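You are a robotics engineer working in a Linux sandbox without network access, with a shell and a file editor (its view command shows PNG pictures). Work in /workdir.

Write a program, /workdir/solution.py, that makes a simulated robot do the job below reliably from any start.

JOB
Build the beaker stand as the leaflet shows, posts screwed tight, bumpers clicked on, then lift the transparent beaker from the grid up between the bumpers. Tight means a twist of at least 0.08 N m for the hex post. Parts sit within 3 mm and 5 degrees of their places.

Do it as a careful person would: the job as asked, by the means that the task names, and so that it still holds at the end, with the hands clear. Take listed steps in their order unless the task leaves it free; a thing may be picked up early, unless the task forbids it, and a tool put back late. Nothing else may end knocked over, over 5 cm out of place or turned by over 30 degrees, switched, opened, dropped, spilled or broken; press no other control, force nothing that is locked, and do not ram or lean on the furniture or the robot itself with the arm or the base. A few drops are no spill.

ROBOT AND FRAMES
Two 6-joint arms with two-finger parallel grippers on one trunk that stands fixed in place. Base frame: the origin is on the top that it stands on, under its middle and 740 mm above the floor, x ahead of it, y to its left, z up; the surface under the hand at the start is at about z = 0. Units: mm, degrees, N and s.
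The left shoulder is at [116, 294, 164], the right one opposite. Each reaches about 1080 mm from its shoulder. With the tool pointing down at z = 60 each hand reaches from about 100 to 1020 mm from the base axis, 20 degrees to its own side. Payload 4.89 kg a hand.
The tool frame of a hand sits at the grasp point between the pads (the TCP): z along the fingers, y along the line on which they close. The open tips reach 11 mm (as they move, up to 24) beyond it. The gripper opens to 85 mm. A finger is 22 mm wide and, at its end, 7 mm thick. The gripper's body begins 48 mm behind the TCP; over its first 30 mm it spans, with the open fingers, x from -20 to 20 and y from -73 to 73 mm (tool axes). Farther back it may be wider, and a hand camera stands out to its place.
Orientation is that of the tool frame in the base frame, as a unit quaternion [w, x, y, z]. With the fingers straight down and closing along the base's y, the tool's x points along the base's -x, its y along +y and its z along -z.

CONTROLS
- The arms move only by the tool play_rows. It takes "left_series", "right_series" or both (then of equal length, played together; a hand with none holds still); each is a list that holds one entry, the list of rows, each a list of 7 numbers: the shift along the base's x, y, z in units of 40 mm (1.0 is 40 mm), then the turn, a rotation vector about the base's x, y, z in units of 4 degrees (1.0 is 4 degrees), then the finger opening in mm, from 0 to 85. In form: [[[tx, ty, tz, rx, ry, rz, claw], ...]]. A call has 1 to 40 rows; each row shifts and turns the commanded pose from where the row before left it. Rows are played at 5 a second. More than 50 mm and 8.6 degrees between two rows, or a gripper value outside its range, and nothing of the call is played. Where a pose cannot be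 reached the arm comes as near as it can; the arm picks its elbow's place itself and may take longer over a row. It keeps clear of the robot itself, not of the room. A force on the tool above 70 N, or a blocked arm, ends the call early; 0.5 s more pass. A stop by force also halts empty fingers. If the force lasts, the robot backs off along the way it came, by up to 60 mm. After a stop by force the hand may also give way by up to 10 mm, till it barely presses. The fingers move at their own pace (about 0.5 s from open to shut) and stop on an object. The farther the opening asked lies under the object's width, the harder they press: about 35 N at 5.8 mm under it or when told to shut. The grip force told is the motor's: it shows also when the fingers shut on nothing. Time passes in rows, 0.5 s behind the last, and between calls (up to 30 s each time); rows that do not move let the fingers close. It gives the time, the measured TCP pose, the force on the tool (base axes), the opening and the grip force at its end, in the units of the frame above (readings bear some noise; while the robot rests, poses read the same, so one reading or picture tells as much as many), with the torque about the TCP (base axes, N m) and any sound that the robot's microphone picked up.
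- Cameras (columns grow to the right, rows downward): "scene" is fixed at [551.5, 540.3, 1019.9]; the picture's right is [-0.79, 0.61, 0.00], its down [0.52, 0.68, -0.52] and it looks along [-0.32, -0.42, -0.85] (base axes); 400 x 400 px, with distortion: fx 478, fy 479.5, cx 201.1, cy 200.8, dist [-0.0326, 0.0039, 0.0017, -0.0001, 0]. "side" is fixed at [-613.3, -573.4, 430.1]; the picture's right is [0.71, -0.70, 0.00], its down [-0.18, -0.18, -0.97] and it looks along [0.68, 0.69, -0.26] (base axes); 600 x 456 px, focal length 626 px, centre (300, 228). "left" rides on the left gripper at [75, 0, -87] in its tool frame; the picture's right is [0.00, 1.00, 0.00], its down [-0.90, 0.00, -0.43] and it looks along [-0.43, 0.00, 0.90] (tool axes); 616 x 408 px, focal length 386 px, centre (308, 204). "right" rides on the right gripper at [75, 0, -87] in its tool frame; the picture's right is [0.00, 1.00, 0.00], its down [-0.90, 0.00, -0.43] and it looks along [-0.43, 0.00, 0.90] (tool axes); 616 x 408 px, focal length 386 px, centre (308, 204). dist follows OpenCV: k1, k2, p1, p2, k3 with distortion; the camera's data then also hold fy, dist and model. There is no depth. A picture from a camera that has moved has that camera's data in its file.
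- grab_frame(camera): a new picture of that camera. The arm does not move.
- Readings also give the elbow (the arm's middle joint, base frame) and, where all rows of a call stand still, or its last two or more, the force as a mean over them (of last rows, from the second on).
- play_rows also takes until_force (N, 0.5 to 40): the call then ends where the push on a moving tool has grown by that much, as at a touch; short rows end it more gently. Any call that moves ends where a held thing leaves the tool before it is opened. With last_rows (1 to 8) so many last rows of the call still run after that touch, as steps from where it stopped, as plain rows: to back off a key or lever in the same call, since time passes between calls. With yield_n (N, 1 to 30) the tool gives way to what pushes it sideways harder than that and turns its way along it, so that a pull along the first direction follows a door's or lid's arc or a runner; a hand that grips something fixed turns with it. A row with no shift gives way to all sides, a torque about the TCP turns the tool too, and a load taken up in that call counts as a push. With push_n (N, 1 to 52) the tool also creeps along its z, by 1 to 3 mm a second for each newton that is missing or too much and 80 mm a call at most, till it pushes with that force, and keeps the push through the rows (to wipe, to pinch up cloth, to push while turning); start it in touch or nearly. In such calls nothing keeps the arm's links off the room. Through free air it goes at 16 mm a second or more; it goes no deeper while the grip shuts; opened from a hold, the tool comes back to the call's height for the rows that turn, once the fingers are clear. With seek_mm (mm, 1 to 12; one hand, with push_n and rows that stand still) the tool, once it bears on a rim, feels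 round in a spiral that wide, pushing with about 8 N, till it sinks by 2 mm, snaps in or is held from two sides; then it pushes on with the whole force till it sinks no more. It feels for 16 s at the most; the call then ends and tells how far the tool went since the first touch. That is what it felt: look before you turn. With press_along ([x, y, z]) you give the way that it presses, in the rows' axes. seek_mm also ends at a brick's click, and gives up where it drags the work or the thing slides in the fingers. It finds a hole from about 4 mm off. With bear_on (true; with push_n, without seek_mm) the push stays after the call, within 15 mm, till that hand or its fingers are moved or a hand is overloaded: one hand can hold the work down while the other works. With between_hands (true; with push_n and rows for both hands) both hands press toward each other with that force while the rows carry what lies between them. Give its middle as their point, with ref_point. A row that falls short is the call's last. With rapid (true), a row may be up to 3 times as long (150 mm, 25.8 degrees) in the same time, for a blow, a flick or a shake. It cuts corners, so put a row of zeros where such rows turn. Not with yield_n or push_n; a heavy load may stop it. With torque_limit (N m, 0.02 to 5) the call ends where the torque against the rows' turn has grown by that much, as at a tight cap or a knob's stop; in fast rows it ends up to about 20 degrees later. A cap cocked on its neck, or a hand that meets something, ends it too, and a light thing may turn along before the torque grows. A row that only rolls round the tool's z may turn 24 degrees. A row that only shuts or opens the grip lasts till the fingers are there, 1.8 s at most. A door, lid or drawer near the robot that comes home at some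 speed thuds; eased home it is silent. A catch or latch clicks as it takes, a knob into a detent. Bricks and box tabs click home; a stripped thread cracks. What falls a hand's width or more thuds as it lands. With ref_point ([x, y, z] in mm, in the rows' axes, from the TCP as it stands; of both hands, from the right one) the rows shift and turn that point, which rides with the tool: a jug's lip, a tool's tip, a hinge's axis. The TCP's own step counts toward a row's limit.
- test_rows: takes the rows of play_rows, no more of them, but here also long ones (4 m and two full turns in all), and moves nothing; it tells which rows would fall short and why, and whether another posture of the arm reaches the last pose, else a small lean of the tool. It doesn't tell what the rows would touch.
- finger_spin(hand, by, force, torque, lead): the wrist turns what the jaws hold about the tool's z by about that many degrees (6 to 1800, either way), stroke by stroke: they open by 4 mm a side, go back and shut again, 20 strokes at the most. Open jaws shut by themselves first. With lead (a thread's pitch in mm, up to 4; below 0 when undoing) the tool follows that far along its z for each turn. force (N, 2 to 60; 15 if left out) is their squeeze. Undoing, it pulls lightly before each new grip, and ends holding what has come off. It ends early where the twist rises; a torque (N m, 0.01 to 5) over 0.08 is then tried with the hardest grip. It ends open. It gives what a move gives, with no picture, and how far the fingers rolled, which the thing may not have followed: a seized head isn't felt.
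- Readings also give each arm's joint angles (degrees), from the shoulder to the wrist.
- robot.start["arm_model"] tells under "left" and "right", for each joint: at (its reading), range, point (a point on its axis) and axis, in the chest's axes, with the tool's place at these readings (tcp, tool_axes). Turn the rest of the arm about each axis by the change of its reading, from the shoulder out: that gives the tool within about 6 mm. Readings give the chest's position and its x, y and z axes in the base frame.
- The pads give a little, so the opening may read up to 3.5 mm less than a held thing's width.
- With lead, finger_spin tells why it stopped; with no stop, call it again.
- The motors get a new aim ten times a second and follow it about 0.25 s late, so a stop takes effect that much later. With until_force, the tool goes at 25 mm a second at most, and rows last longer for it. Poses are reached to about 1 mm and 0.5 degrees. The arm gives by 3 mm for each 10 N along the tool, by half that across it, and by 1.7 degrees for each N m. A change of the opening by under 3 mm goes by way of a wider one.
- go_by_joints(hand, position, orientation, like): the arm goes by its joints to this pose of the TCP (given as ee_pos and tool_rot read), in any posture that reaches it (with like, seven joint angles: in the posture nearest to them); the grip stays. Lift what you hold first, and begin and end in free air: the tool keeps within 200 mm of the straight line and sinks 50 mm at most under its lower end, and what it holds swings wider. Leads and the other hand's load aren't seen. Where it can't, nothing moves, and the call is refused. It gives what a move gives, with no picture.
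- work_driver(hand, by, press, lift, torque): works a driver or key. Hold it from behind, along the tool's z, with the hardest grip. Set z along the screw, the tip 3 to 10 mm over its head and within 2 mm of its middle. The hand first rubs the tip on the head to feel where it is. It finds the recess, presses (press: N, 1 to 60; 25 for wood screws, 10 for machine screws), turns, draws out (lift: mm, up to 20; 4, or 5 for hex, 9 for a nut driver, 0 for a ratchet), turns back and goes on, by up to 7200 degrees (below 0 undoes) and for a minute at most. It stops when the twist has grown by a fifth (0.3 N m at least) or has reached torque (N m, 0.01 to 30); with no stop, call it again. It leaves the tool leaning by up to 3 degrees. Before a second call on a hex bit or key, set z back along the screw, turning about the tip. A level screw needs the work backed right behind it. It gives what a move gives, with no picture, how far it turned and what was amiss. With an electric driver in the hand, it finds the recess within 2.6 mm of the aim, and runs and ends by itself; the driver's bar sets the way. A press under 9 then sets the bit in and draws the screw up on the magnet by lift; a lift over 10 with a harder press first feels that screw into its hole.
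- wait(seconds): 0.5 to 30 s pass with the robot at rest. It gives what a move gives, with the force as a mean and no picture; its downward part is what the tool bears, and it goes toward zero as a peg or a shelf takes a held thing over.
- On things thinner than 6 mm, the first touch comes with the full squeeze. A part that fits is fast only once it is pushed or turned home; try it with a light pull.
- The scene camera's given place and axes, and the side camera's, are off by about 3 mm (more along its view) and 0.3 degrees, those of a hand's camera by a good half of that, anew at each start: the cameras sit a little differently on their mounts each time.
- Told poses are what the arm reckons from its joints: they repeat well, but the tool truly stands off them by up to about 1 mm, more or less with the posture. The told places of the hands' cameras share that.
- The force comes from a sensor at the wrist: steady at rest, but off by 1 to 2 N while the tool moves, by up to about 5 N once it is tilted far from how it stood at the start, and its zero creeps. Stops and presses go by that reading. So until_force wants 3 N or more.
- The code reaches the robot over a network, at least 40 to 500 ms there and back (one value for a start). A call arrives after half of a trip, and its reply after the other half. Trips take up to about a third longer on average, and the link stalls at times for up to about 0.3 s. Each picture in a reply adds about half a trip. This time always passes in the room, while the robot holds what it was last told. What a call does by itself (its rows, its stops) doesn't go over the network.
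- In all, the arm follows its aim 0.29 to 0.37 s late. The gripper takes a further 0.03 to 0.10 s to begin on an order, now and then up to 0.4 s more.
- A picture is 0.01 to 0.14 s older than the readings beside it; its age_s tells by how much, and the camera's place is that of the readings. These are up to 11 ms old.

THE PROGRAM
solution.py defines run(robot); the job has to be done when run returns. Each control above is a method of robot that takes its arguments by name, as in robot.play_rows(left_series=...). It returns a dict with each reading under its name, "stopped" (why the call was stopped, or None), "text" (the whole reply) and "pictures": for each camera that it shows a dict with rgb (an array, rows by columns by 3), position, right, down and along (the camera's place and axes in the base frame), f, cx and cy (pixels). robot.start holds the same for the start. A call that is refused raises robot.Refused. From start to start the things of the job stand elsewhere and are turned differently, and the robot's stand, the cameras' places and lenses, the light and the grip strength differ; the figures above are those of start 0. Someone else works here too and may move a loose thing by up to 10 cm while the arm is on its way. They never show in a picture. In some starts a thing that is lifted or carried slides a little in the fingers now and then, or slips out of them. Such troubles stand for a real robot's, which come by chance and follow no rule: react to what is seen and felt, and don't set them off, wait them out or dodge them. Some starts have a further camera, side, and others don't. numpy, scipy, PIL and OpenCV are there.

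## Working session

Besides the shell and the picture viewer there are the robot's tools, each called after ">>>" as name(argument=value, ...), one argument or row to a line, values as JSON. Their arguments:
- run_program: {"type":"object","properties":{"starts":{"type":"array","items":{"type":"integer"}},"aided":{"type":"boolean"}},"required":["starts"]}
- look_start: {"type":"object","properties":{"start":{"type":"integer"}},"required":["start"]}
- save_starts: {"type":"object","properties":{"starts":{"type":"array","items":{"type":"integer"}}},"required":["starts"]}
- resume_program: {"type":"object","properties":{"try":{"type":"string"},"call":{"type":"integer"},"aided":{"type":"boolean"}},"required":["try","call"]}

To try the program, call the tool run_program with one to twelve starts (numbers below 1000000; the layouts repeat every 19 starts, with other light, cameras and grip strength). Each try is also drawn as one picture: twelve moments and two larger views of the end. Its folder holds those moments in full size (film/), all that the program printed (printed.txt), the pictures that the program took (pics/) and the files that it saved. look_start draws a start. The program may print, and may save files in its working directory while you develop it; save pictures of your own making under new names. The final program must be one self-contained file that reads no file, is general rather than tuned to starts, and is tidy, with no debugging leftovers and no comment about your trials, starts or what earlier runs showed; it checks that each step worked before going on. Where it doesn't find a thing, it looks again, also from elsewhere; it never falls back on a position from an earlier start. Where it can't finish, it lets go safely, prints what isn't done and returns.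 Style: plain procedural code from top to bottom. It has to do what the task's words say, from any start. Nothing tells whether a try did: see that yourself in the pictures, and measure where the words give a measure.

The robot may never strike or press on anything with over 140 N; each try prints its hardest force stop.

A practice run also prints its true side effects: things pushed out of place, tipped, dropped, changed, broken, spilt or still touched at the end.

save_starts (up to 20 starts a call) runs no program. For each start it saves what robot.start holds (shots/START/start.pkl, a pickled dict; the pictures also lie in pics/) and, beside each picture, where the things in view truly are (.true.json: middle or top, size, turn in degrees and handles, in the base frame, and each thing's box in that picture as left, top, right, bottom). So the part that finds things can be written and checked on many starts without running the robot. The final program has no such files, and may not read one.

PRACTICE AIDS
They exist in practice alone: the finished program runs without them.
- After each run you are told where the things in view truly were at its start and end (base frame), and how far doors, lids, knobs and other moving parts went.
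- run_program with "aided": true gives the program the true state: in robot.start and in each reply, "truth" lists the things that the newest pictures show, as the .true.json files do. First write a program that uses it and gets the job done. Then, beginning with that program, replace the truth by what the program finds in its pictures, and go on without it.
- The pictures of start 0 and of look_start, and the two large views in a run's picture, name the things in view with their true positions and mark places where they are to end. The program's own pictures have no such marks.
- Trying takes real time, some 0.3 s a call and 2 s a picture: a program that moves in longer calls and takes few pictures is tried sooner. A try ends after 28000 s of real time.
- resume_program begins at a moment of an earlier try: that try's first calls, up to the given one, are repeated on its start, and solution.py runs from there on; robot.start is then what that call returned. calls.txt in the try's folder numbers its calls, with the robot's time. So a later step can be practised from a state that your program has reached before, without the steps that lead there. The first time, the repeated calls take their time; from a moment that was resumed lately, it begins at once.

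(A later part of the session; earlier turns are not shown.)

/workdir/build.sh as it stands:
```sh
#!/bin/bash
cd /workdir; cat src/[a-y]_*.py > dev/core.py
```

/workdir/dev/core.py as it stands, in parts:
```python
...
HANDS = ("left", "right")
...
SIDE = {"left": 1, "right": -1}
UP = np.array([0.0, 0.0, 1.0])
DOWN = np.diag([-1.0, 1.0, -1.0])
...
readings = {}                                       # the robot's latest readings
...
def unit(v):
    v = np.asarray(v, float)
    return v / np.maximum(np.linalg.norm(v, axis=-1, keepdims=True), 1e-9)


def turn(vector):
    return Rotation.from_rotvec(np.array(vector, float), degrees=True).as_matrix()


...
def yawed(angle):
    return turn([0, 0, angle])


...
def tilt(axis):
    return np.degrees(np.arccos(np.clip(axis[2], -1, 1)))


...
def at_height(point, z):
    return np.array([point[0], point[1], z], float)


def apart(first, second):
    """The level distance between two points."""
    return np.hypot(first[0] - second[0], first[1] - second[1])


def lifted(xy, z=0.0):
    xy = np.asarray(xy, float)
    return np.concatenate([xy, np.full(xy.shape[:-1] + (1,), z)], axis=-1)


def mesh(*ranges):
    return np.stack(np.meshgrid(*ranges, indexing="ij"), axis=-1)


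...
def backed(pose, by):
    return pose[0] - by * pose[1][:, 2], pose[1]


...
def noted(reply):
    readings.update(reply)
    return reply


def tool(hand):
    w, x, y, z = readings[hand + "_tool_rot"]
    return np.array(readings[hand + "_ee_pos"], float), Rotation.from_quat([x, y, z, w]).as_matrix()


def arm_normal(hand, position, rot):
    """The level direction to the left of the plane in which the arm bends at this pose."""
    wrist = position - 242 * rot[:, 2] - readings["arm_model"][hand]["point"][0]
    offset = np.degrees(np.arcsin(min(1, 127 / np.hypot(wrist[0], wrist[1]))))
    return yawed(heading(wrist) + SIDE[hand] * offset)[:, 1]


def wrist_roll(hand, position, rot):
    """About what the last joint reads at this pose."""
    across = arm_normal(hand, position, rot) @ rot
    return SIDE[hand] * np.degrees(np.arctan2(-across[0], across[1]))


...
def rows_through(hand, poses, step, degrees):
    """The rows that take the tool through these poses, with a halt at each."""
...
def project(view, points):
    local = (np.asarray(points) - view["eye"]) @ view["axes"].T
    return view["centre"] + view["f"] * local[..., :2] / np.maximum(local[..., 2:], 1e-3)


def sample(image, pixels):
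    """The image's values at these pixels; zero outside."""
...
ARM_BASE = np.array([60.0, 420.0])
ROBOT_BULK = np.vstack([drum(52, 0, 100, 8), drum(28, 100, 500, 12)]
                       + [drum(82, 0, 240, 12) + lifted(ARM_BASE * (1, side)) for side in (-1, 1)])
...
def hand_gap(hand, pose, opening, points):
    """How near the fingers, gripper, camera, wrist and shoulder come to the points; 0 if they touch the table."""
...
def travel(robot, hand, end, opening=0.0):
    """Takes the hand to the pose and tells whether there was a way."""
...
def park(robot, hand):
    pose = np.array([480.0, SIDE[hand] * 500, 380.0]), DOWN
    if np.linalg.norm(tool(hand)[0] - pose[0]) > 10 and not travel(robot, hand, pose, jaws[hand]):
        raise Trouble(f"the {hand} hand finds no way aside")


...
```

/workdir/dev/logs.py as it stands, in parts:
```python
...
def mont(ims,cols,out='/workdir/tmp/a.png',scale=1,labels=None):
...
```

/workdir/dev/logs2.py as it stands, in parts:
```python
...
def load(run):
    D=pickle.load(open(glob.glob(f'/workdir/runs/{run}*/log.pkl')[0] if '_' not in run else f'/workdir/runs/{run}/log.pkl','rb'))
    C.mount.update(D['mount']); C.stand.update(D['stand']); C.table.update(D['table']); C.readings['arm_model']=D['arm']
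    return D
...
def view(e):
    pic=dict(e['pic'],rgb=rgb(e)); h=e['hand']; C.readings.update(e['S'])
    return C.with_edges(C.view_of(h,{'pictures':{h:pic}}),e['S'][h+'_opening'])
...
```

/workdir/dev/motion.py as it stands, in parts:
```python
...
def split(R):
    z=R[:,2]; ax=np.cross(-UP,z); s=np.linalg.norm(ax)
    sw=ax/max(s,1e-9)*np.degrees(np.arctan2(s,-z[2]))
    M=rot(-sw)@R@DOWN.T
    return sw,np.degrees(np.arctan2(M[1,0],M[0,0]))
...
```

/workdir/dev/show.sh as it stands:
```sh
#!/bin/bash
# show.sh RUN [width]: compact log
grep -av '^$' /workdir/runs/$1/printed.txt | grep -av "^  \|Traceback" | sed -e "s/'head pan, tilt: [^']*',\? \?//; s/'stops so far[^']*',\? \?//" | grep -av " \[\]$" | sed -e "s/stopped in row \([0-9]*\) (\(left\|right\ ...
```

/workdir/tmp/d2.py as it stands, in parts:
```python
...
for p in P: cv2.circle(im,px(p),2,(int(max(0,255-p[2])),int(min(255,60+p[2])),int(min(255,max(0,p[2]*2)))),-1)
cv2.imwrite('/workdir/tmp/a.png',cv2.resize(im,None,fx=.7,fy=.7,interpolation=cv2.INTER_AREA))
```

```bash
cd /workdir && dev/show.sh 019_start9 190 | grep -av "resighted\|stock\|test" | head -150
```

```text
[58] stand [('left', array([268.1, -99.3,  12. ]), np.float64(-0.03)), ('right', array([267.9, -99.8,  13.2]), np.float64(0.08))]
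[58] SURVEY ()
[117] FETCH t132 hex post [295.8  45.6  43. ] t0 y30 s0.36
[135]   hold left [295.7  45.9  43.9] lean [-0.   0.2] yaw -61 hex post [-0.3 -0.  38.9] ax [0.001, -0.0, -1.0] w19.2
[136]   seat [ 50.8 -50.8]
[140]   inhand hex post [ 318.7 -150.4   97.1] t0 y30 s0.00 slid [-0.  0.  0.] truth-c [ 0.3 -0.6  0.9] yaw -90.0 tilt 0
[142]    ['lower'] l [319.1, -150.5, 61.3] F [0.1, 0.9, -0.6] o 19.2 ['r20 touch']
[143]   inhand hex post [ 319.2 -150.7   61.4] t0 y30 s0.00 slid [-0.  0. -1.] truth-c [-0.2 -0.3  0.6] yaw -90.0 tilt 0
[144]   seated left [ 318.3 -150.3   53.8] lean [-0.1 -0.1] yaw -60 off [-0.4 -0.4  4. ] False nudge [0. 0. 0.]
Trying again: the left hand stopped short: it is held back
[146]   recover
[147] FETCH t212 hex post [185.4  45.6  42.7] t0 y29 s0.34
[165]   hold left [185.6  45.6  44.5] lean [-0.  -0.3] yaw -1 hex post [ 0.1  0.  39.4] ax [-0.006, 0.0, -1.0] w19.2
[166]   seat [ 50.8 -50.8]
[169]    ['hover_over'] l [319.3, -150.5, 129.8] F [-0.2, -0.9, 1.1] o 19.2 ['r15 the force on the tool passed its limit ']
Trying again: the left hand stopped short: r15 the force on the tool passed its limit at 70 N (the readings are from after the stop); the commanded pose is now the measured one
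[169]   recover
[170]   put_aside
[174]   inhand hex post [380.2 231.9  77.3] t0 y30 s0.00 slid [0. 0. 1.] truth-c [-0.2  0.1  1.7] yaw -89.0 tilt 1
[176]    ['lower'] l [380.2, 231.6, 38.8] F [0.9, 0.6, 0.6] o 19.2 ['r24 touch']
[178] FETCH t269 hex post [235.2  75.4  43.1] t0 y46 s0.40
[196]   hold left [235.7  75.4  44.6] lean [-0.2  0.2] yaw -43 hex post [ 0.2 -0.  39.2] ax [0.0, -0.0, -1.0] w18.9
[197]   seat [ 50.8 -50.8]
Trying again: the left hand stopped short: it is held back
[200]   recover
[201]   put_aside
[205]   inhand hex post [539.5 191.7  77.7] t0 y-30 s0.00 slid [ 0. -0. -0.] truth-c [-18.5 -31.7  -1.7] yaw -1.0 tilt 71
[207]    ['lower'] l [541.0, 191.1, 25.7] F [1.3, 0.5, 0.8] o 18.9 ['r35 touch']
[209] FETCH t329 hex post [366.1  90.2  43.1] t0 y49 s0.37
[227]   hold left [366.9  90.   44.7] lean [0.2 0. ] yaw 17 hex post [ 0.7  0.  39.5] ax [-0.001, 0.0, -1.0] w19.2
[228]   seat [ 50.8 -50.8]
Trying again: the left hand stopped short: it is held back
[231]   recover
[232]   put_aside
[236]   inhand hex post [372.2 160.3  75.4] t0 y-30 s0.00 slid [0. 0. 3.] truth-c [ 0.8 -0.3  4.6] yaw -30.0 tilt 3
[238]    ['lower'] l [372.3, 159.6, 38.6] F [0.8, 0.4, 0.1] o 19.2 ['r26 touch']
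[240] FETCH t386 hex post [372. 160.  38.] t0 y-30 s0.50
[258]   hold left [371.4 161.4  38.7] lean [-0.1 -0.4] yaw -60 hex post [ 0.7  0.  39.5] ax [-0.004, 0.0, -1.0] w18.9
[259]   seat [ 50.8 -50.8]
Trying again: the left hand stopped short: it is held back
[262]   recover
[263]   put_aside
[267]   inhand hex post [348.8 168.1  81.3] t0 y30 s0.00 slid [-0.  0. -3.] truth-c [ 0.2 -1.1 -1.3] yaw -30.0 tilt 3
[269]    ['lower'] l [347.8, 167.0, 38.6] F [1.0, 0.6, 0.6] o 18.9 ['r20 touch']
[271] FETCH t442 hex post [348. 168.  38.] t0 y30 s0.50
[289]   hold left [347.2 168.7  37.6] lean [0.2 0. ] yaw -60 hex post [-0.6  0.  38.7] ax [0.003, 0.0, -1.0] w18.9
[290]   seat [ 50.8 -50.8]
Trying again: the left hand stopped short: it is held back
[293]   recover
[294]   put_aside
[298]   inhand hex post [348.4 167.7  90.3] t0 y30 s0.00 slid [  0.   0. -13.] truth-c [ 0.6 -1.7 -3.3] yaw -29.0 tilt 6
[300]    ['lower'] l [347.6, 168.0, 30.0] F [0.1, 0.8, 0.4] o 18.9 ['r18 touch']
[302] FETCH t499 hex post [379.9 232.1  37.3] t0 y31 s0.42
[320]   hold left [380.4 231.8  38.3] lean [0.2 0.1] yaw -59 hex post [ 0.3 -0.  39.3] ax [0.004, -0.0, -1.0] w18.9
[321]   seat [ 50.8 -50.8]
Trying again: the left hand stopped short: it is held back
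[324]   recover
[325]   put_aside
[329]   inhand hex post [388.  240.1  82.4] t0 y90 s0.00 slid [ 0. -0. -4.] truth-c [ 1.  -0.1 -2.4] yaw -30.0 tilt 3
[331]    ['lower'] l [388.5, 239.9, 38.4] F [-0.3, -0.1, 0.2] o 18.9 ['r19 touch']
[333] FETCH t558 hex post [540. 192.  38.] t0 y-30 s0.50
Trying again: a closer look shows no hex post there
[345]   recover
[346] FETCH t579 hex post [346.8 169.9  37.1] t0 y30 s0.40
[364]   hold left [347.6 170.   38.1] lean [-0.1  0.2] yaw -0 hex post [ 0.3  0.  39.1] ax [0.004, -0.0, -1.0] w19.2
[365]   seat [ 50.8 -50.8]
[368]    ['hover_over'] l [319.2, -151.0, 129.2] F [-0.2, 0.7, 0.2] o 19.2 ['r17 the force on the tool passed its limit ']
Trying again: the left hand stopped short: r17 the force on the tool passed its limit at 70 N (the readings are from after the stop); the commanded pose is now the measured one
[368]   recover
[369]   put_aside
[373]   inhand hex post [356.6 166.8  77.8] t0 y0 s0.00 slid [0. 0. 0.] truth-c [-0.6  0.2  1.2] yaw -60.0 tilt 0
[375]    ['lower'] l [356.5, 168.5, 38.1] F [0.1, 1.6, 0.0] o 19.2 ['r24 touch']
[377] FETCH t637 hex post [387.3 240.8  36.9] t0 y30 s0.43
[395]   hold left [388.1 240.9  38.1] lean [-0.1  0.2] yaw -1 hex post [ 0.6  0.  39.3] ax [0.004, -0.0, -1.0] w19.2
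[396]   seat [ 50.8 -50.8]
Trying again: the left hand stopped short: it is held back
[399]   recover
[400]   put_aside
[404]   inhand hex post [380.8 248.7  78.3] t0 y30 s0.00 slid [0. 0. 0.] truth-c [ 0.2 -0.7  1.7] yaw -30.0 tilt 1
[406]    ['lower'] l [380.5, 247.6, 38.2] F [0.2, 1.1, -0.4] o 18.9 ['r24 touch']
[408] FETCH t698 hex post [380. 248.  38.] t0 y30 s0.50
[426]   hold left [379.4 248.1  38.4] lean [-0.3  0. ] yaw -2 hex post [-0.3  0.  39.2] ax [-0.0, -0.0, -1.0] w19.2
[427]   seat [ 50.8 -50.8]
Trying again: the left hand stopped short: it is held back
[430]   recover
[431]   put_aside
[435]   inhand hex post [379.8 248.5  77.3] t0 y30 s0.00 slid [0. 0. 0.] truth-c [39.2  0.5 -4.3] yaw -69.0 tilt 77
[437]    ['lower'] l [380.4, 247.4, 25.3] F [0.0, 1.1, -0.7] o 18.9 ['r35 touch']
[439] FETCH t763 hex post [355.7 169.6  37.1] t0 y60 s0.38
[457]   hold left [356.4 169.7  37.5] lean [0.3 0.3] yaw -30 hex post [ 0.4 -0.  38.8] ax [0.007, 0.0, -1.0] w18.9
[458]   seat [ 50.8 -50.8]
Trying again: the left hand stopped short: it is held back
[461]   recover
[462]   put_aside
[465]    ['hover_over'] l [346.3, 82.2, 167.4] F [0.5, 0.5, -0.4] o 0.0 ['heard: thud', 'r11 the held thing left the tool; the comma']
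While making room: the hex post slipped out of the fingers
[465] FETCH t809 hex post [417.5 243.1   8.7] t89 y62 s0.52
[483]   hold left [391.8 243.5  27.5] lean [0.2 0.2] yaw -1 hex post [12.5 -0.  18.6] ax [-1.0, -0.0, -0.001] w21.9
[484]   hand_over
[490]   inhand hex post [328.  -27.5 254.9] t45 y-88 s0.00 slid [ 2.3  0.1 -1.7] truth-c [-0.  -2.5  0.1] yaw -90.0 tilt 45
[494]   hold right [327.7 -41.3 267.5] lean [44.5 -0.6] yaw 61 hex post [ 0.  0. 54.] ax [0.001, -0.0, -1.0] w19.2
[498]   seat [ 50.8 -50.8]
[501]    ['hover_over'] r [320.9, -149.2, 130.9] F [-0.9, -0.3, 3.0] o 18.9 ['r18 the force on the tool passed its limit']
Trying again: the right hand stopped short: r18 the force on the tool passed its limit at 70 N (the readings are from after the stop); the commanded pose is now the measured one
[501]   recover
[502]   put_aside
[506]   inhand hex post [ 483.7 -367.4   92.4] t0 y-150 s0.00 slid [  0.  -0. -15.] truth-c [ 0.3 -0.6  0.6] yaw -150.0 tilt 3
[508]    ['lower'] r [484.1, -368.5, 39.6] F [-0.1, -0.8, 0.5] o 18.9 ['r22 touch']
[510] FETCH t895 hex post [ 484. -368.   38.] t0 y-150 s0.50
[528]   hold right [ 483.3 -367.9   40.7] lean [-0.1  0.1] yaw 1 hex post [ 0.8 -0.  39.3] ax [0.002, -0.0, -1.0] w19.2
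[529]   seat [ 50.8 -50.8]
[532]    ['hover_over'] r [320.8, -150.2, 128.3] F [-0.6, -2.1, 5.4] o 18.9 ['r15 the force on the tool passed its limit']
Trying again: the right hand stopped short: r15 the force on the tool passed its limit at 77 N (the readings are from after the stop); the commanded pose is now the measured one
[532]   recover
[533]   put_aside
[537]   inhand hex post [ 484.8 -368.2   80.7] t0 y30 s0.00 slid [ 0.  0. -3.] truth-c [ 0.2 -0.8 -1.7] yaw -150.0 tilt 2
[539]    ['lower'] r [484.8, -367.5, 38.2] F [-0.3, -0.5, 0.5] o 18.9 ['r21 touch']
[541] FETCH t951 hex post [301.8 230.3  13.1] t90 y-176 s0.27
Trying again: a closer look shows no hex post there
[555]   recover
[556] FETCH t980 hex post [519.5 165.7   9.2] t89 y-118 s0.38
[574]   hold left [535.6 185.9  27.4] lean [ 0.1 -0.1] yaw -122 hex post [12.3 -0.  18.7] ax [-1.0, 0.0, 0.0] w21.9
[575]   hand_over
[577]    ['hand_over'] l [534.0, 185.7, 250.5] F [-1.5, 0.4, -0.5] o 0.0 ['heard: thud', 'r8 the held thing left the tool; the comman']
Trying again: the hex post slipped out of the fingers
[577]   recover
[578] FETCH t1016 hex post [ 484. -368.   38.] t0 y30 s0.50
[598]   hold right [ 482.6 -367.1   41. ] lean [0.2 0.3] yaw -60 hex post [-0.3  0.  39.3] ax [0.005, -0.0, -1.0] w19.2
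[599]   seat [ 50.8 -50.8]
[602]    ['hover_over'] r [321.9, -150.7, 115.9] F [0.9, -1.4, -2.9] o 18.9 ['r16 the force on the tool passed its limit']
Trying again: the right hand stopped short: r16 the force on the tool passed its limit at 70 N (the readings are from after the stop); the commanded pose is now the measured one
[602]   recover
[603]   put_aside
[607]   inhand hex post [ 484.1 -367.8   77.7] t0 y90 s0.00 slid [0. 0. 0.] truth-c [ 7.9 -0.2 12.3] yaw -90.0 tilt 17
[609]    ['lower'] r [484.2, -368.4, 29.0] F [0.1, -0.8, 0.4] o 18.9 ['r33 touch']
[611] FETCH t1079 hex post [ 484. -368.   38.] t0 y90 s0.50
[629]   hold right [ 481.3 -367.2   41.1] lean [0.  0.1] yaw -1 hex post [ 0.3 -0.  39.7] ax [0.002, -0.0, -1.0] w18.9
[630]   seat [ 50.8 -50.8]
[633]    ['hover_over'] r [320.1, -150.7, 128.3] F [-1.2, -2.0, 4.7] o 18.9 ['r15 the force on the tool passed its limit']
Trying again: the right hand stopped short: r15 the force on the tool passed its limit at 75 N (the readings are from after the stop); the commanded pose is now the measured one
[633]   recover
[634]   put_aside
[638]   inhand hex post [ 484.2 -367.1   82.6] t0 y30 s0.00 slid [ 0. -0. -5.] truth-c [ 0.8  0.1 -2.6] yaw -90.0 tilt 3
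[640]    ['lower'] r [484.4, -368.5, 38.2] F [0.0, -0.5, 0.5] o 18.9 ['r19 touch']
[642] FETCH t1135 hex post [ 484. -368.   38.] t0 y30 s0.50
[660]   hold right [ 484.1 -367.3   40.3] lean [-0.2  0.1] yaw 1 hex post [ 0.9 -0.  38.8] ax [0.002, -0.0, -1.0] w19.2
[661]   seat [ 50.8 -50.8]
Trying again: the right hand stopped short: it is held back
[664]   recover
[665]   put_aside
```

```bash
cd /workdir && sed -n '288,298p' runs/019_start1/calls.txt | cut -c1-900; ls runs/019_start1; cat dev/xlib.py | head -60
```

```text
288 525.9 s test_rows
289 526.0 s test_rows
290 528.7 s play_rows
291 528.8 s grab_frame
292 533.5 s play_rows
293 535.0 s play_rows
294 537.0 s play_rows
295 537.1 s test_rows
296 539.1 s play_rows
297 541.7 s play_rows
298 547.2 s test_rows
calls.txt
film
film.png
log.pkl
pics
printed.txt
solution.py

import pickle, time
np.set_printoptions(precision=2, suppress=True)
def show(tag,r,h):
    std=('clock','left_','right_','chest')
    extra=[l[:150] for l in r['text'].split('\n') if l and not l.startswith(std) and 'joints allow' not in l]
    p,R=tool(h); sw,y=lean_and_yaw(R)
    print(tag,'t',r['clock'],'p',p,'r',np.round([sw[0],sw[1],y],1),'F',r[h+'_force'],'T',r[h+'_ft_torque'],'o',r[h+'_opening'],extra)
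def snap(robot,h,name):
    r=noted(robot.grab_frame(camera=h))
    pickle.dump({'pic':r['pictures'][h],'S':{k:v for k,v in readings.items() if k!='pictures'},'hand':h},open(name+'.pkl','wb'))
    return with_edges(view_of(h,r),readings[h+"_opening"])
def truth(name):
    return [(t['centre'],t['yaw'],t['tilt']) for t in readings.get('truth',[]) if t['name']==name]
def go(robot,hand,pose,z=None,g=OPEN):
    p=tool(hand)
    z=max(p[0][2],pose[0][2],z or 0)
    r=move(robot,hand,[(at_height(p[0],z),p[1]),(at_height(pose[0],z),pose[1]),pose],g)
    if r['stopped'] or 'out of reach' in r['text']: show('PROBLEM',r,hand)
    return r
def down(robot,h,mm,g,force=4,step=1.0):
    n=int(np.ceil(mm/step))
    return play(robot,h,[[0,0,-mm/n/40,0,0,0,g]]*n,until_force=force)
def P(p,yaw=0): return np.array(p,float),yawed(yaw)@DOWN
def cal11():
    mount['right']=np.array([ 0.55,  0.64,  4.72,  0.  , -0.02,  0.02]); stand['right']=(np.array([367.26,   0.04,  13.4 ]),yawed(0))
    mount['left']=np.array([ 0.32, -0.18,  3.92, -0.03, -0.04, -0.  ]); stand['left']=(np.array([368.16,  -0.94,  12.52]),yawed(-0.09))
ARM={'left': {'at': [11.89, 2.96, 0.0, 96.37, 99.44, 89.99, 11.94], 'range': [[-170.0, 170.0], [-95.0, 112.0], [0.0, 0.0], [2.0, 164.0], [-66.0, 273.0], [-170.0, 170.0], [-175.0, 175.0]], 'point': [[60.0, 420.0, 0.0], [31.6, 285.0, 0.0], [31.6, 285.0, 0.0], [80.0, 408.6, 424.5], [458.5, 328.9, 360.9], [432.4, 204.7, 360.9], [530.4, 184.0, 261.2]], 'axis': [[0.0, 0.0, -1.0], [0.206, 0.9785, 0.0], [0.0, 0.0, 0.0], [0.206, 0.9785, 0.0], [-0.206, -0.9785, 0.0], [0.9785, -0.206, 0.0021], [-0.002, 0.0005, 1.0]], 'slides': [False, False, False, False, False, False, False], 'tcp': [530.7, 183.9, 119.1], 'tool_axes': [[-1.0, -0.0009, -0.002], [-0.0009, 1.0, -0.0005], [0.002, -0.0005, -1.0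]]}, 'right': {'at': [4.93, 4.75, 0.0, 89.86, 94.64, 90.0, 4.96], 'range': [[-170.0, 170.0], [-95.0, 112.0], [0.0, 0.0], [2.0, 164.0], [-66.0, 273.0], [-170.0, 170.0], [-175.0, 175.0]], 'point': [[60.0, -420.0, 0.0], [48.1, -282.5, 0.0], [48.1, -282.5, 0.0], [94.5, -410.0, 423.6], [483.7, -376.4, 392.1], [472.8, -249.9, 392.1], [572.5, -241.3, 292.1]], 'axis': [[0.0, 0.0, 1.0], [-0.086, 0.9963, 0.0], [0.0, 0.0, 0.0], [-0.086, 0.9963, 0.0], [0.086, -0.9963, 0.0], [-0.9963, -0.086, -0.0004], [0.0004, 0.0001, -1.0]], 'slides': [False, False, False, False, False, False, False], 'tcp': [572.6, -241.2, 150.1], 'tool_axes': [[-1.0, 0.0004, -0.0004], [0.0004, 1.0, 0.0001], [0.0004, 0.0001, -1.0]]}}
```

```bash
cd /workdir && cat > solution.py <<'P'
import numpy as np
def run(robot):
    def show(tag,r):
        g=robot.grab_frame(camera='left')
        p=np.array(r['left_ee_pos'])
        t=[(np.round(np.array(t['centre'])-p,1).tolist(),t['yaw'],t['tilt']) for t in g['truth'] if t['name']=='hex post' and np.linalg.norm(np.array(t['centre'])-p)<90]
        print(tag,r['clock'],p,r['left_opening'],r['left_grip_force'],r['left_force'],r['left_ft_torque'],t,r['stopped'])
    show('start',robot.start)
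    for k in range(6):
        r=robot.play_rows(left_series=[[[0,0,0.8,0,0,0,0]]])
        show(k,r)
    for k in range(3):
        show('w',robot.wait(seconds=1))
P
```

```text
(no output)
```

>>> resume_program(
  try="019_start1",
  call=294,
  aided=true,
)

```text
start 1: the program ran to its end; ended at 549 s after 19 calls; force stops 0; side effects: none; picture: runs/020_start1/film.png
truly, at the start (base frame, mm): brass spacer middle [517.0, 90.0, 35.0], turned 50.0 degrees; brass spacer middle [148.0, -14.0, 35.0], turned -139.0 degrees; brass spacer middle [468.0, -22.0, 35.0], turned -93.0 degrees; brass spacer middle [475.0, 290.0, 35.0], turned -51.0 degrees; plain deck middle [266.0, 229.0, 20.0], turned 121.0 degrees; pinned deck middle [374.0, -462.0, 24.0], turned -148.0 degrees; small transparent beaker middle [353.0, -273.0, 72.0], turned 35.0 degrees; hex post middle [285.0, 45.0, 44.0], turned -90.0 degrees; hex post middle [340.0, 45.0, 44.0], turned -90.0 degrees; hex post middle [342.0, -16.0, 22.0], turned 3.0 degrees; hex post middle [450.0, 45.0, 44.0], turned -90.0 degrees; guide bumper middle [203.0, -77.0, 11.0], turned -98.0 degrees; guide bumper middle [261.0, -19.0, 11.0], turned -90.0 degrees; guide bumper middle [257.0, -193.0, 11.0], turned 165.0 degrees; guide bumper middle [206.0, -123.0, 11.0], turned -66.0 degrees; leaflet middle [665.0, -129.0, 133.0], turned -86.0 degrees
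truly, at the end (base frame, mm): brass spacer middle [517.0, 90.0, 35.0], turned 50.0 degrees; brass spacer middle [148.0, -14.0, 35.0], turned -139.0 degrees; brass spacer middle [468.0, -22.0, 35.0], turned -93.0 degrees; brass spacer middle [475.0, 290.0, 35.0], turned -51.0 degrees; plain deck middle [266.0, 229.0, 20.0], turned 121.0 degrees; pinned deck middle [374.0, -462.0, 24.0], turned -148.0 degrees; small transparent beaker middle [353.0, -273.0, 72.0], turned 35.0 degrees; hex post middle [399.0, -180.0, 22.0], turned 108.0 degrees; hex post middle [419.0, -151.0, 51.0], turned -149.0 degrees; hex post middle [397.0, 13.0, 16.0], turned -61.0 degrees; hex post middle [520.0, 148.0, 10.0], turned 11.0 degrees; guide bumper middle [203.0, -77.0, 11.0], turned -98.0 degrees; guide bumper middle [261.0, -19.0, 11.0], turned -90.0 degrees; guide bumper middle [257.0, -193.0, 11.0], turned 165.0 degrees; guide bumper middle [206.0, -123.0, 11.0], turned -66.0 degrees; leaflet middle [665.0, -129.0, 133.0], turned -86.0 degrees
start 537.0 [347.   14.1  55.6] 22.0 32.4 [0.5, -1.2, -1.4] [0.09, 0.03, 0.02] [([-5.0, -29.1, -8.6], 3.0, 70)] None
0 538.1 [347.2  13.9  88.1] 22.0 0.0 [0.4, -1.6, -0.3] [0.17, 0.04, -0.01] [([-4.2, -25.9, -65.1], -155.0, 83)] None
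1 539.2 [347.3  13.7 104.1] 0.0 25.9 [-0.2, -1.6, -0.2] [0.17, -0.07, 0.03] [] stopped in row 1 (left hand): the held thing left the tool; the commanded pose is now the measured one
2 540.3 [347.   14.  135.6] 0.0 25.7 [0.0, -1.2, 0.0] [0.14, -0.03, 0.0] [] None
3 541.4 [347.4  13.7 167.5] 0.0 25.7 [-0.2, -0.9, -0.3] [0.07, -0.07, 0.02] [] None
4 542.5 [347.   13.9 198.9] 0.0 25.5 [0.2, -1.0, -0.2] [0.12, 0.0, 0.02] [] None
5 543.6 [346.7  14.  230.7] 0.0 26.2 [0.3, -1.6, -0.3] [0.18, 0.01, 0.0] [] None
w 545.4 [346.8  13.9 230.6] 0.0 26.4 [0.2, -1.5, -0.5] [0.15, 0.01, 0.0] [] None
w 547.1 [346.8  13.9 230.6] 0.0 25.8 [0.0, -1.7, -0.8] [0.16, -0.02, 0.01] [] None
w 548.8 [346.8  13.9 230.6] 0.0 26.3 [0.3, -1.3, -0.8] [0.1, 0.01, 0.0] [] None
```

```bash
cd /workdir
./build.sh && cat dev/core.py > solution.py && cat >> solution.py <<'P'


import pickle
def run(robot):
    noted(robot.start)
    for hand in HANDS: park(robot, hand)
    travel(robot,'left',(np.array([330.,130,250]),DOWN),34)
    rng=np.random.default_rng(1); out=[]
    while len(out)<640:
        if len(out)%2:
            r=rng.uniform(190,290); a=rng.uniform(-100,-20); xy=ARM_BASE+r*yawed(a)[:2,0]
        else:
            r=rng.uniform(80,170); a=rng.uniform(0,80); xy=r*yawed(a)[:2,0]
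        z=rng.choice([30,40,120,170])
        pitch=rng.choice([0,-12,12,-24,24,-36,36]) if z<150 else 0
        spin=rng.uniform(0,360)
        pose=(at_height(xy,z),yawed(spin)@turn([0,pitch,0])@DOWN)
        if abs(wrist_roll('left',*pose))>165: continue
        gap=hand_gap('left',pose,34,ROBOT_BULK)
        if gap<3: continue
        rows=rows_through('left',[(tool('left')[0],pose[1]),(at_height(pose[0],250),pose[1]),pose],200,40)
        out.append((pose,gap,len(rows),robot.test_rows(left_series=[rows])['text']))
    pickle.dump((out,readings['arm_model']),open('reach.pkl','wb'))
P
```

```text
(no output)
```

>>> run_program(
  starts=[0],
)

```text
start 0: the program ran to its end; ended at 217 s after 646 calls; force stops 0; side effects: none; picture: runs/021_start0/film.png
truly, at the start (base frame, mm): brass spacer middle [337.0, 233.0, 41.0], turned -5.0 degrees; brass spacer middle [157.0, 58.0, 35.0], turned -178.0 degrees; brass spacer middle [381.0, 83.0, 35.0], turned -76.0 degrees; brass spacer middle [62.0, 190.0, 35.0], turned -82.0 degrees; plain deck middle [261.0, 432.0, 22.0], turned -170.0 degrees; pinned deck middle [274.0, -330.0, 22.0], turned -129.0 degrees; small transparent beaker middle [253.0, -123.0, 72.0], turned 35.0 degrees; hex post middle [186.0, 195.0, 44.0], turned -90.0 degrees; hex post middle [241.0, 195.0, 44.0], turned -90.0 degrees; hex post middle [279.0, 187.0, 44.0], turned 70.0 degrees; hex post middle [351.0, 195.0, 44.0], turned -90.0 degrees; guide bumper middle [108.0, 135.0, 11.0], turned -40.0 degrees; guide bumper middle [161.0, 104.0, 11.0], turned -154.0 degrees; guide bumper middle [119.0, 25.0, 11.0], turned -117.0 degrees; guide bumper middle [119.0, -77.0, 11.0], turned 86.0 degrees; parts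 bin middle [548.0, 510.0, 63.0], turned -86.0 degrees
truly, at the end (base frame, mm): brass spacer middle [337.0, 233.0, 41.0], turned -5.0 degrees; brass spacer middle [157.0, 58.0, 35.0], turned -178.0 degrees; brass spacer middle [381.0, 83.0, 35.0], turned -76.0 degrees; brass spacer middle [62.0, 190.0, 35.0], turned -82.0 degrees; plain deck middle [261.0, 432.0, 22.0], turned -170.0 degrees; pinned deck middle [274.0, -330.0, 22.0], turned -129.0 degrees; small transparent beaker middle [253.0, -123.0, 72.0], turned 35.0 degrees; hex post middle [186.0, 195.0, 44.0], turned -90.0 degrees; hex post middle [241.0, 195.0, 44.0], turned -90.0 degrees; hex post middle [279.0, 187.0, 44.0], turned 70.0 degrees; hex post middle [351.0, 195.0, 44.0], turned -90.0 degrees; guide bumper middle [119.0, 25.0, 11.0], turned -117.0 degrees; guide bumper middle [119.0, -77.0, 11.0], turned 86.0 degrees; leaflet middle [549.0, 132.0, 133.0], turned -98.0 degrees; kitchen roll middle [598.0, -720.0, 115.0], turned -90.0 degrees; tape measure middle [588.0, -370.0, 33.0], turned -65.0 degrees
```

```bash
cd /workdir && cat > tmp/r1.py <<'P'
import sys; sys.path.insert(0,'dev')
import pickle,numpy as np,re,collections
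import core as C
np.set_printoptions(precision=1,suppress=True)
out,arm=pickle.load(open('runs/021_start0/reach.pkl','rb')); C.readings['arm_model']=arm
cnt=collections.Counter()
rows=[]
for pose,gap,n,t in out:
    line=t.split('\n')[0]
    k=re.sub(r'[\d.]+','N',re.sub(r'row [\d, ]+','row ',line))
    cnt[k]+=1
    w=C.backed(pose,242)[0]
    d=C.apart(w,C.ARM_BASE)
    ok='every row' in t
    rows.append((d,w[2],C.apart(pose[0],C.ARM_BASE),pose[0][2],C.tilt(-pose[1][:,2]),gap,ok,'no clear posture' in t,C.apart(w,(0,0)),line))
for k,v in cnt.most_common(): print(v,k[:260])
rows.sort()
for lo in range(100,520,20):
    r=[x for x in rows if lo<=x[0]<lo+20]
    if r: print(lo,len(r),'ok',sum(x[6] for x in r),'nopost',sum(x[7] for x in r))
P
python3 tmp/r1.py
```

```text
508 every row is in reach
33 left hand would fall short: row (row : the arm would meet the robot's body; short by N mm and N degrees; another posture of the arm reaches the last pose)
24 left hand would fall short: row (row : the arm would meet the robot's body; short by N mm and N degrees; no clear posture reaches the last pose from here; it does with the tool turned by [N, N, -N] degrees about the base axes)
19 left hand would fall short: row (row : the arm would meet the robot's body; short by N mm and N degrees; no clear posture reaches the last pose from here; it does with the tool turned by [N, N, N] degrees about the base axes)
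10 left hand would fall short: row (row : the arm would meet the robot's body; short by N mm and N degrees; no clear posture reaches the last pose from here; it does with the tool turned by [N, -N, N] degrees about the base axes)
8 left hand would fall short: row (row : the arm would meet the robot's body; short by N mm and N degrees; no clear posture reaches the last pose from here; it does with the tool turned by [-N, N, -N] degrees about the base axes)
6 left hand would fall short: row (row : joint N at its end (N is at the shoulder); short by N mm and N degrees; another posture of the arm reaches the last pose)
6 left hand would fall short: row (row : the arm can't take that pose from this posture; short by N mm and N degrees; no clear posture reaches the last pose from here; it does with the tool turned by [N, N, N] degrees about the base axes)
6 left hand would fall short: row (row : the arm would meet the robot's body; short by N mm and N degrees; no clear posture reaches the last pose from here; it does with the tool turned by [-N, N, N] degrees about the base axes)
5 left hand would fall short: row (row : the arm would meet the robot's body; short by N mm and N degrees; no clear posture reaches the last pose from here; it does with the tool turned by [-N, -N, N] degrees about the base axes)
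5 left hand would fall short: row (row : the arm can't take that pose from this posture; short by N mm and N degrees; no clear posture reaches the last pose from here; it does with the tool turned by [N, -N, N] degrees about the base axes)
5 left hand would fall short: row (row : the arm would meet the robot's body; short by N mm and N degrees; no clear posture reaches the last pose from here; it does with the tool turned by [-N, -N, -N] degrees about the base axes)
2 left hand would fall short: row (row : the arm would meet the robot's body; short by N mm and N degrees; no clear posture reaches the last pose from here; it does with the tool turned by [N, -N, -N] degrees about the base axes)
1 left hand would fall short: row (row : the arm can't take that pose from this posture; short by N mm and N degrees; no clear posture reaches the last pose from here; it does with the tool turned by [N, N, -N] degrees about the base axes)
1 left hand would fall short: row (row : the arm would meet the robot's body; short by N mm and N degrees; no clear posture reaches the last pose from here)
1 left hand would fall short: row (row : joint N at its end (N is at the shoulder); short by N mm and N degrees; no clear posture reaches the last pose from here; it does with the tool turned by [N, -N, N] degrees about the base axes)
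100 4 ok 0 nopost 4
120 8 ok 0 nopost 8
140 7 ok 0 nopost 7
160 14 ok 0 nopost 11
180 29 ok 12 nopost 9
200 48 ok 20 nopost 14
220 54 ok 25 nopost 23
240 65 ok 52 nopost 12
260 59 ok 57 nopost 1
280 62 ok 62 nopost 0
300 50 ok 48 nopost 0
320 57 ok 57 nopost 0
340 55 ok 54 nopost 0
360 30 ok 28 nopost 0
380 33 ok 33 nopost 0
400 25 ok 25 nopost 0
420 13 ok 12 nopost 0
440 9 ok 9 nopost 0
460 7 ok 7 nopost 0
480 5 ok 5 nopost 0
```

```bash
cd /workdir && cat > tmp/r2.py <<'P'
import sys; sys.path.insert(0,'dev')
import pickle,numpy as np,re,collections,cv2
import core as C
from core import *
np.set_printoptions(precision=1,suppress=True)
out,arm=pickle.load(open('runs/021_start0/reach.pkl','rb')); C.readings['arm_model']=arm
img=np.full((900,1400,3),255,np.uint8)
for pose,gap,n,t in out:
    line=t.split('\n')[0]; hand='left'
    wrist = pose[0] - 242 * pose[1][:, 2]
    across = SIDE[hand] * arm_normal(hand, *pose)
    bend = wrist - 100 * SIDE[hand] * unit(np.cross(pose[1][:, 2], across))
    fw=np.cross(arm_normal(hand,*pose),UP)
    sh=lifted(ARM_BASE,164)
    ok='every row' in t
    col=(0,160,0) if ok else (255,0,0) if 'another' in t else (0,0,255) if 'body' in t else (0,200,255)
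    u=(wrist-sh)@fw; v=(bend-sh)@fw
    cv2.circle(img,(int(u*2.6),int(800-(wrist[2]-164)*3)),4,col,-1)
    if not ok and apart(wrist,ARM_BASE)>258: print(pose[0],wrist,round(apart(wrist,ARM_BASE)),round(gap),line[27:150])
for u in range(0,500,50): cv2.line(img,(int(u*2.6),0),(int(u*2.6),900),(200,200,200)); cv2.putText(img,str(u),(int(u*2.6),20),0,.6,(0,0,0))
cv2.imwrite('tmp/a.png',img)
P
python3 tmp/r2.py
```

```text
[ 79.2  45.9 170. ] [ 79.2  45.9 412. ] 375 3  row 4, 5 (row 4: joint 6 at its end (1 is at the shoulder); short by 1.0 mm and 3.0 degrees; another posture of the arm re
[250.4 342.4  30. ] [336.3 455.8 225.8] 279 30  row 7, 8, 9 (row 7: the arm would meet the robot's body; short by 58.0 mm and 0.0 degrees; another posture of the arm reac
[ 80.4 204.4  30. ] [222.  218.7 225.8] 258 30  row 6, 7, 8 (row 6: the arm would meet the robot's body; short by 69.0 mm and 0.0 degrees; another posture of the arm reac
[ 49.9 113.  120. ] [ 49.9 113.  362. ] 307 30  row 6, 7 (row 6: joint 6 at its end (1 is at the shoulder); short by 2.0 mm and 4.0 degrees; another posture of the arm re
[110.3  74.2  30. ] [ -5.2 157.2 225.8] 271 6  row 17, 18 (row 17: the arm would meet the robot's body; short by 23.0 mm and 0.0 degrees; no clear posture reaches the la
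[ 42.3 133.5 120. ] [ 86.6 109.8 356.7] 311 30  row 6, 7, 8 (row 6: joint 6 at its end (1 is at the shoulder); short by 1.0 mm and 5.0 degrees; another posture of the arm
[ 95.6  71.2 120. ] [ 95.6  71.2 362. ] 351 24  row 6, 7 (row 6: joint 6 at its end (1 is at the shoulder); short by 2.0 mm and 4.0 degrees; another posture of the arm re
[110.8   2.5 170. ] [110.8   2.5 412. ] 421 25  row 4, 5 (row 4: joint 6 at its end (1 is at the shoulder); short by 1.0 mm and 3.0 degrees; another posture of the arm re
[ 86.3 104.6 120. ] [173.1  58.2 341.1] 379 30  row 6, 7, 8 (row 6: joint 6 at its end (1 is at the shoulder); short by 1.0 mm and 5.0 degrees; another posture of the arm
```

View /workdir/tmp/a.png

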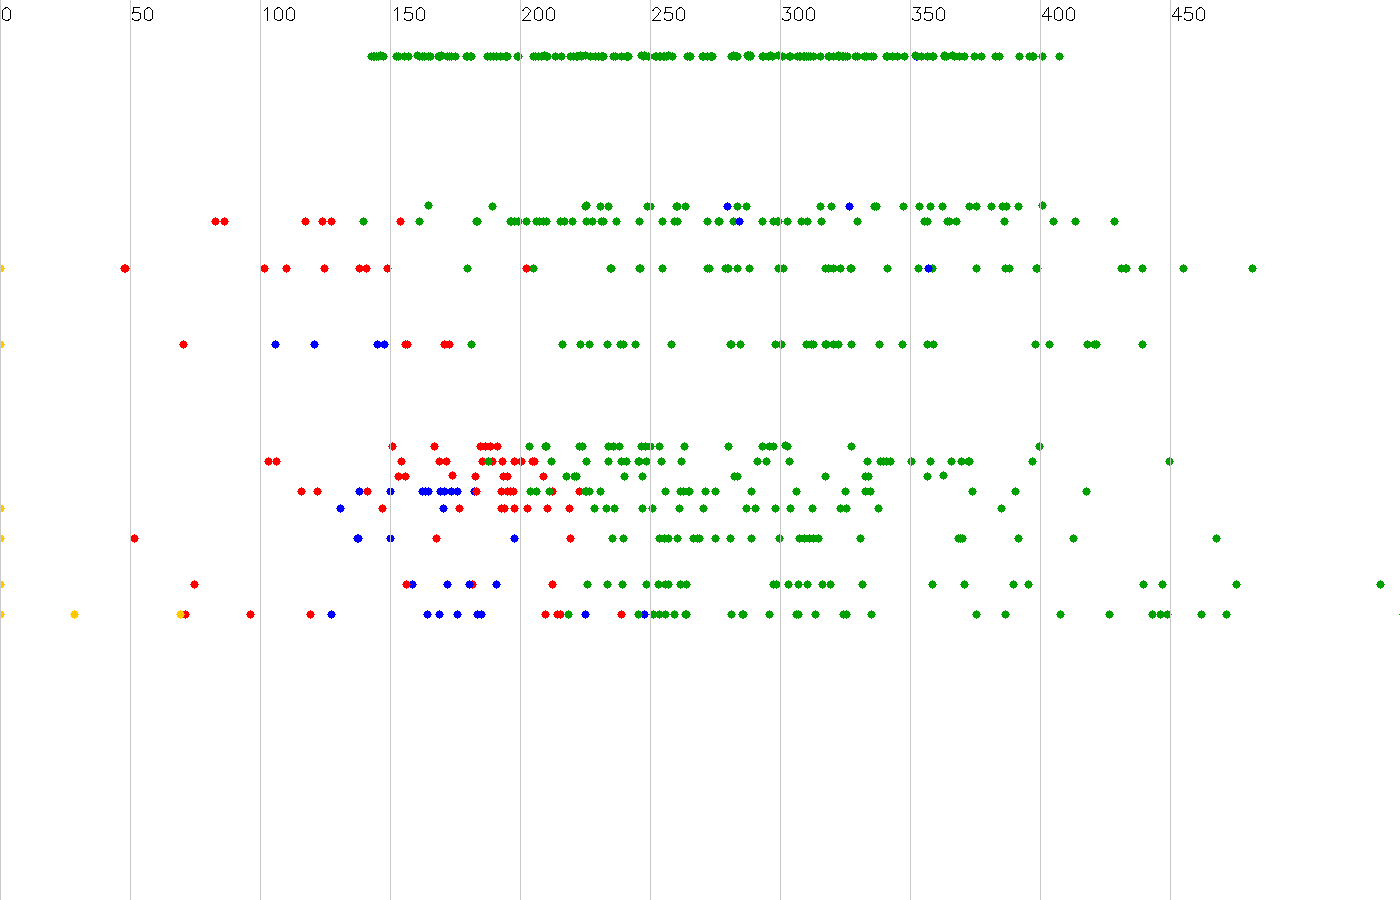

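```bash
cd /workdir && cat tmp/d5.py; cat tmp/e4.py; cat dev/viz.py; cat dev/logs.py
```

```text
import sys; sys.path.insert(0,'/workdir/dev')
from logs2 import *
import time
def draw(name):
    T=C.table; im=np.zeros((860,1560,3),np.uint8)
    def px(p): return (int(780-p[1]),int(p[0]+30))
    for p in T['open'].data: cv2.circle(im,px(p),3,(60,60,60),-1)
    for p in T['bare']: cv2.circle(im,px(p),2,(0,120,0),-1)
    P=C.obstacles(); P=P[np.argsort(P[:,2])]
    for p in P: cv2.circle(im,px(p),2,(int(max(0,255-p[2])),int(min(255,60+p[2])),int(min(255,max(0,p[2]*2)))),-1)
    cv2.putText(im,name,(10,40),0,1.2,(255,255,255),2)
    return im[...,::-1]
ims=[]
for run in sys.argv[1:]:
    D=load(run); E=[e for e in D['log'] if e['stack']==['survey'] and e['call']<80]; V=[view(e) for e in E]
    C.table.clear(); C.loose.clear(); C.fitted.clear(); C.held.clear(); m=C.stand['left'][0]; t=time.time()
    C.take_stock(V,m,620,C.DECKS); C.map_table(V); C.take_stock(V,m,620,C.SMALL+('beaker',))
    print(run,'%.0fs'%(time.time()-t),m,'edge',C.table['open'].data.min(0),C.table['open'].data.max(0))
    for k in C.STEPS: print('  ',k,' '.join('%.2f'%p['score']+('' if C.tilt(p['frame'][1][:,2])<15 else 'L') for p in C.loose if p['kind']==k),end=';')
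    t=time.time(); h=C.hemmed_in('hex post'); print('\n   hemmed',h and (h['kind'],C.centre_of(h)),'%.1fs'%(time.time()-t))
    for p in [p for k in C.STEPS for p in C.likely(k)]:
        n=[len(C.roomy_holds(h,C.grips(p),(C.WIDTH[p['kind']]+16,C.WIDTH[p['kind']]),C.obstacles(but=p))) for h in C.HANDS]
        if min(n)<4: print('   tight',p['kind'],C.centre_of(p),n)
    ims.append(draw(run))
mont(ims,2,scale=0.42)
import sys; sys.path.insert(0,'/workdir/dev')
from logs2 import *
D=load('017_start6'); E=between(D,446,457); V=[view(e) for e in E]; state(E[0])
C.loose[:]=[]
C.take_stock(V,np.array([315.,0,110]),130)
for p in C.loose: print(p['kind'],C.centre_of(p),round(C.tilt(p['frame'][1][:,2])),round(p['score'],2),C.place_of(p))
for run,a,b in [('017_start2',618,629),('017_start13',700,711),('017_start3',682,693)]:
    D=load(run); E=between(D,a,b); V=[view(e) for e in E]; state(E[0]); p=C.likely('beaker')[0]
    C.take_stock(V,C.centre_of(p),130); p=C.likely('beaker')[0]; print(p['frame'][0],C.heading(p['frame'][1][:,0]),p['score'])
    e=between(D,b+1,b+14)[0]; v=view(e)
    q=C.resighted(C.matcher([v],'beaker',True),p,1.5*np.eye(6)[:2]); print(e['stack'],q['frame'][0]-p['frame'][0],q['score'])
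import numpy as np, cv2
def overlay(C,view,kind,frame,size=45,out=300,draw=True):
    mid=frame[0]+frame[1][:,2]*C.KINDS[kind]['length']/2
    c=C.project(view,mid); d=(mid-view['eye'])@view['axes'][2]
    half=size*view['f']/d; s=out/(2*half)
    M=np.array([[s,0,out/2-s*c[0]],[0,s,out/2-s*c[1]]])
    im=cv2.warpAffine(view['rgb'],M,(out,out),flags=cv2.INTER_CUBIC).clip(0,255).astype(np.uint8)
    if not draw: return im
    ax=frame[1][:,2]; ac=C.unit(np.cross(ax,view['eye']-frame[0])+1e-6); F=np.stack([np.cross(ac,ax),ac,ax],1)
    sh=C.KINDS[kind]
    for E,R in [(sh['round'],F)]+([(sh['facets'],frame[1])] if 'facets' in sh else []):
        P=frame[0]+E[:,0]@R.T
        vis=(((E[:,2]@R.T)*(P-view['eye'])).sum(1)<0)|(((E[:,3]@R.T)*(P-view['eye'])).sum(1)<0)
        for p in C.project(view,P[vis]):
            q=M@[p[0],p[1],1]; cv2.circle(im,(int(q[0]*16),int(q[1]*16)),16,(255,0,0),-1,cv2.LINE_AA,4)
    return im
import pickle,sys,numpy as np
from PIL import Image, ImageDraw
def load(run): return pickle.load(open(f'/workdir/runs/{run}/log.pkl','rb'))
def mont(ims,cols,out='/workdir/tmp/a.png',scale=1,labels=None):
    ims=[Image.fromarray(np.clip(i,0,255).astype(np.uint8)) for i in ims]
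    ims=[i.resize((int(i.width*scale),int(i.height*scale)),Image.LANCZOS) for i in ims]
    w=max(i.width for i in ims);h=max(i.height for i in ims)
    W=Image.new('RGB',(w*cols,h*((len(ims)+cols-1)//cols)))
    for k,i in enumerate(ims):
        if labels: ImageDraw.Draw(i).text((3,3),str(labels[k]),fill=(255,255,0))
        W.paste(i,((k%cols)*w,(k//cols)*h))
    W.save(out)
```

```bash
cd /workdir && cat > tmp/m1.py <<'P'
import sys; sys.path.insert(0,'/workdir/dev')
from logs2 import *
from core import *
ims=[]
for run in sys.argv[1:]:
    D=load(run); E=[e for e in D['log'] if e['stack']==['survey'] and e['call']<125][:15]; V=[view(e) for e in E]
    cells=lifted(mesh(np.arange(400,760,1.5),np.arange(-500,500,1.5)))
    S=np.array([sample(np.dstack([v['rgb'],v['sharp'][...,2]]),project(v,cells)) for v in V])
    im=(S[...,:3]*S[...,3:]).sum(0)/(S[...,3:].sum(0)+1e-3)
    im=np.ascontiguousarray(np.clip(im*1.3,0,255).astype(np.uint8))
    F=D['table']['fixed']; F=F[F[:,2]<20]
    for p in F: cv2.circle(im,(int((p[1]+500)/1.5),int((p[0]-400)/1.5)),1,(255,0,0),-1)
    T={}
    for e in E:
        for t in e['truth'] or []: T[t['name']]=t
    print(run,T.get('leaflet'))
    ims.append(im)
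mont(ims,2,scale=1)
P
python3 tmp/m1.py 019_start18 019_start9 019_start0 019_start1 017_start13 017_start2
```

```text
019_start18 {'name': 'leaflet', 'centre': [641.0, 72.0, 133.0], 'size': [420.0, 193.0, 265.0], 'yaw': -92.0, 'tilt': 0, 'foot_top_z': [0.0, 265.0]}
019_start9 {'name': 'leaflet', 'centre': [550.0, -91.0, 133.0], 'size': [420.0, 193.0, 265.0], 'yaw': -94.0, 'tilt': 0, 'foot_top_z': [0.0, 265.0]}
019_start0 {'name': 'leaflet', 'centre': [549.0, 132.0, 133.0], 'size': [420.0, 193.0, 265.0], 'yaw': -98.0, 'tilt': 0, 'foot_top_z': [0.0, 265.0]}
019_start1 {'name': 'leaflet', 'centre': [665.0, -129.0, 133.0], 'size': [420.0, 193.0, 265.0], 'yaw': -86.0, 'tilt': 0, 'foot_top_z': [0.0, 265.0]}
017_start13 {'name': 'leaflet', 'centre': [656.0, -94.0, 133.0], 'size': [420.0, 193.0, 265.0], 'yaw': -98.0, 'tilt': 0, 'foot_top_z': [0.0, 265.0]}
017_start2 {'name': 'leaflet', 'centre': [590.0, -25.0, 133.0], 'size': [420.0, 193.0, 265.0], 'yaw': -91.0, 'tilt': 0, 'foot_top_z': [0.0, 265.0]}
```

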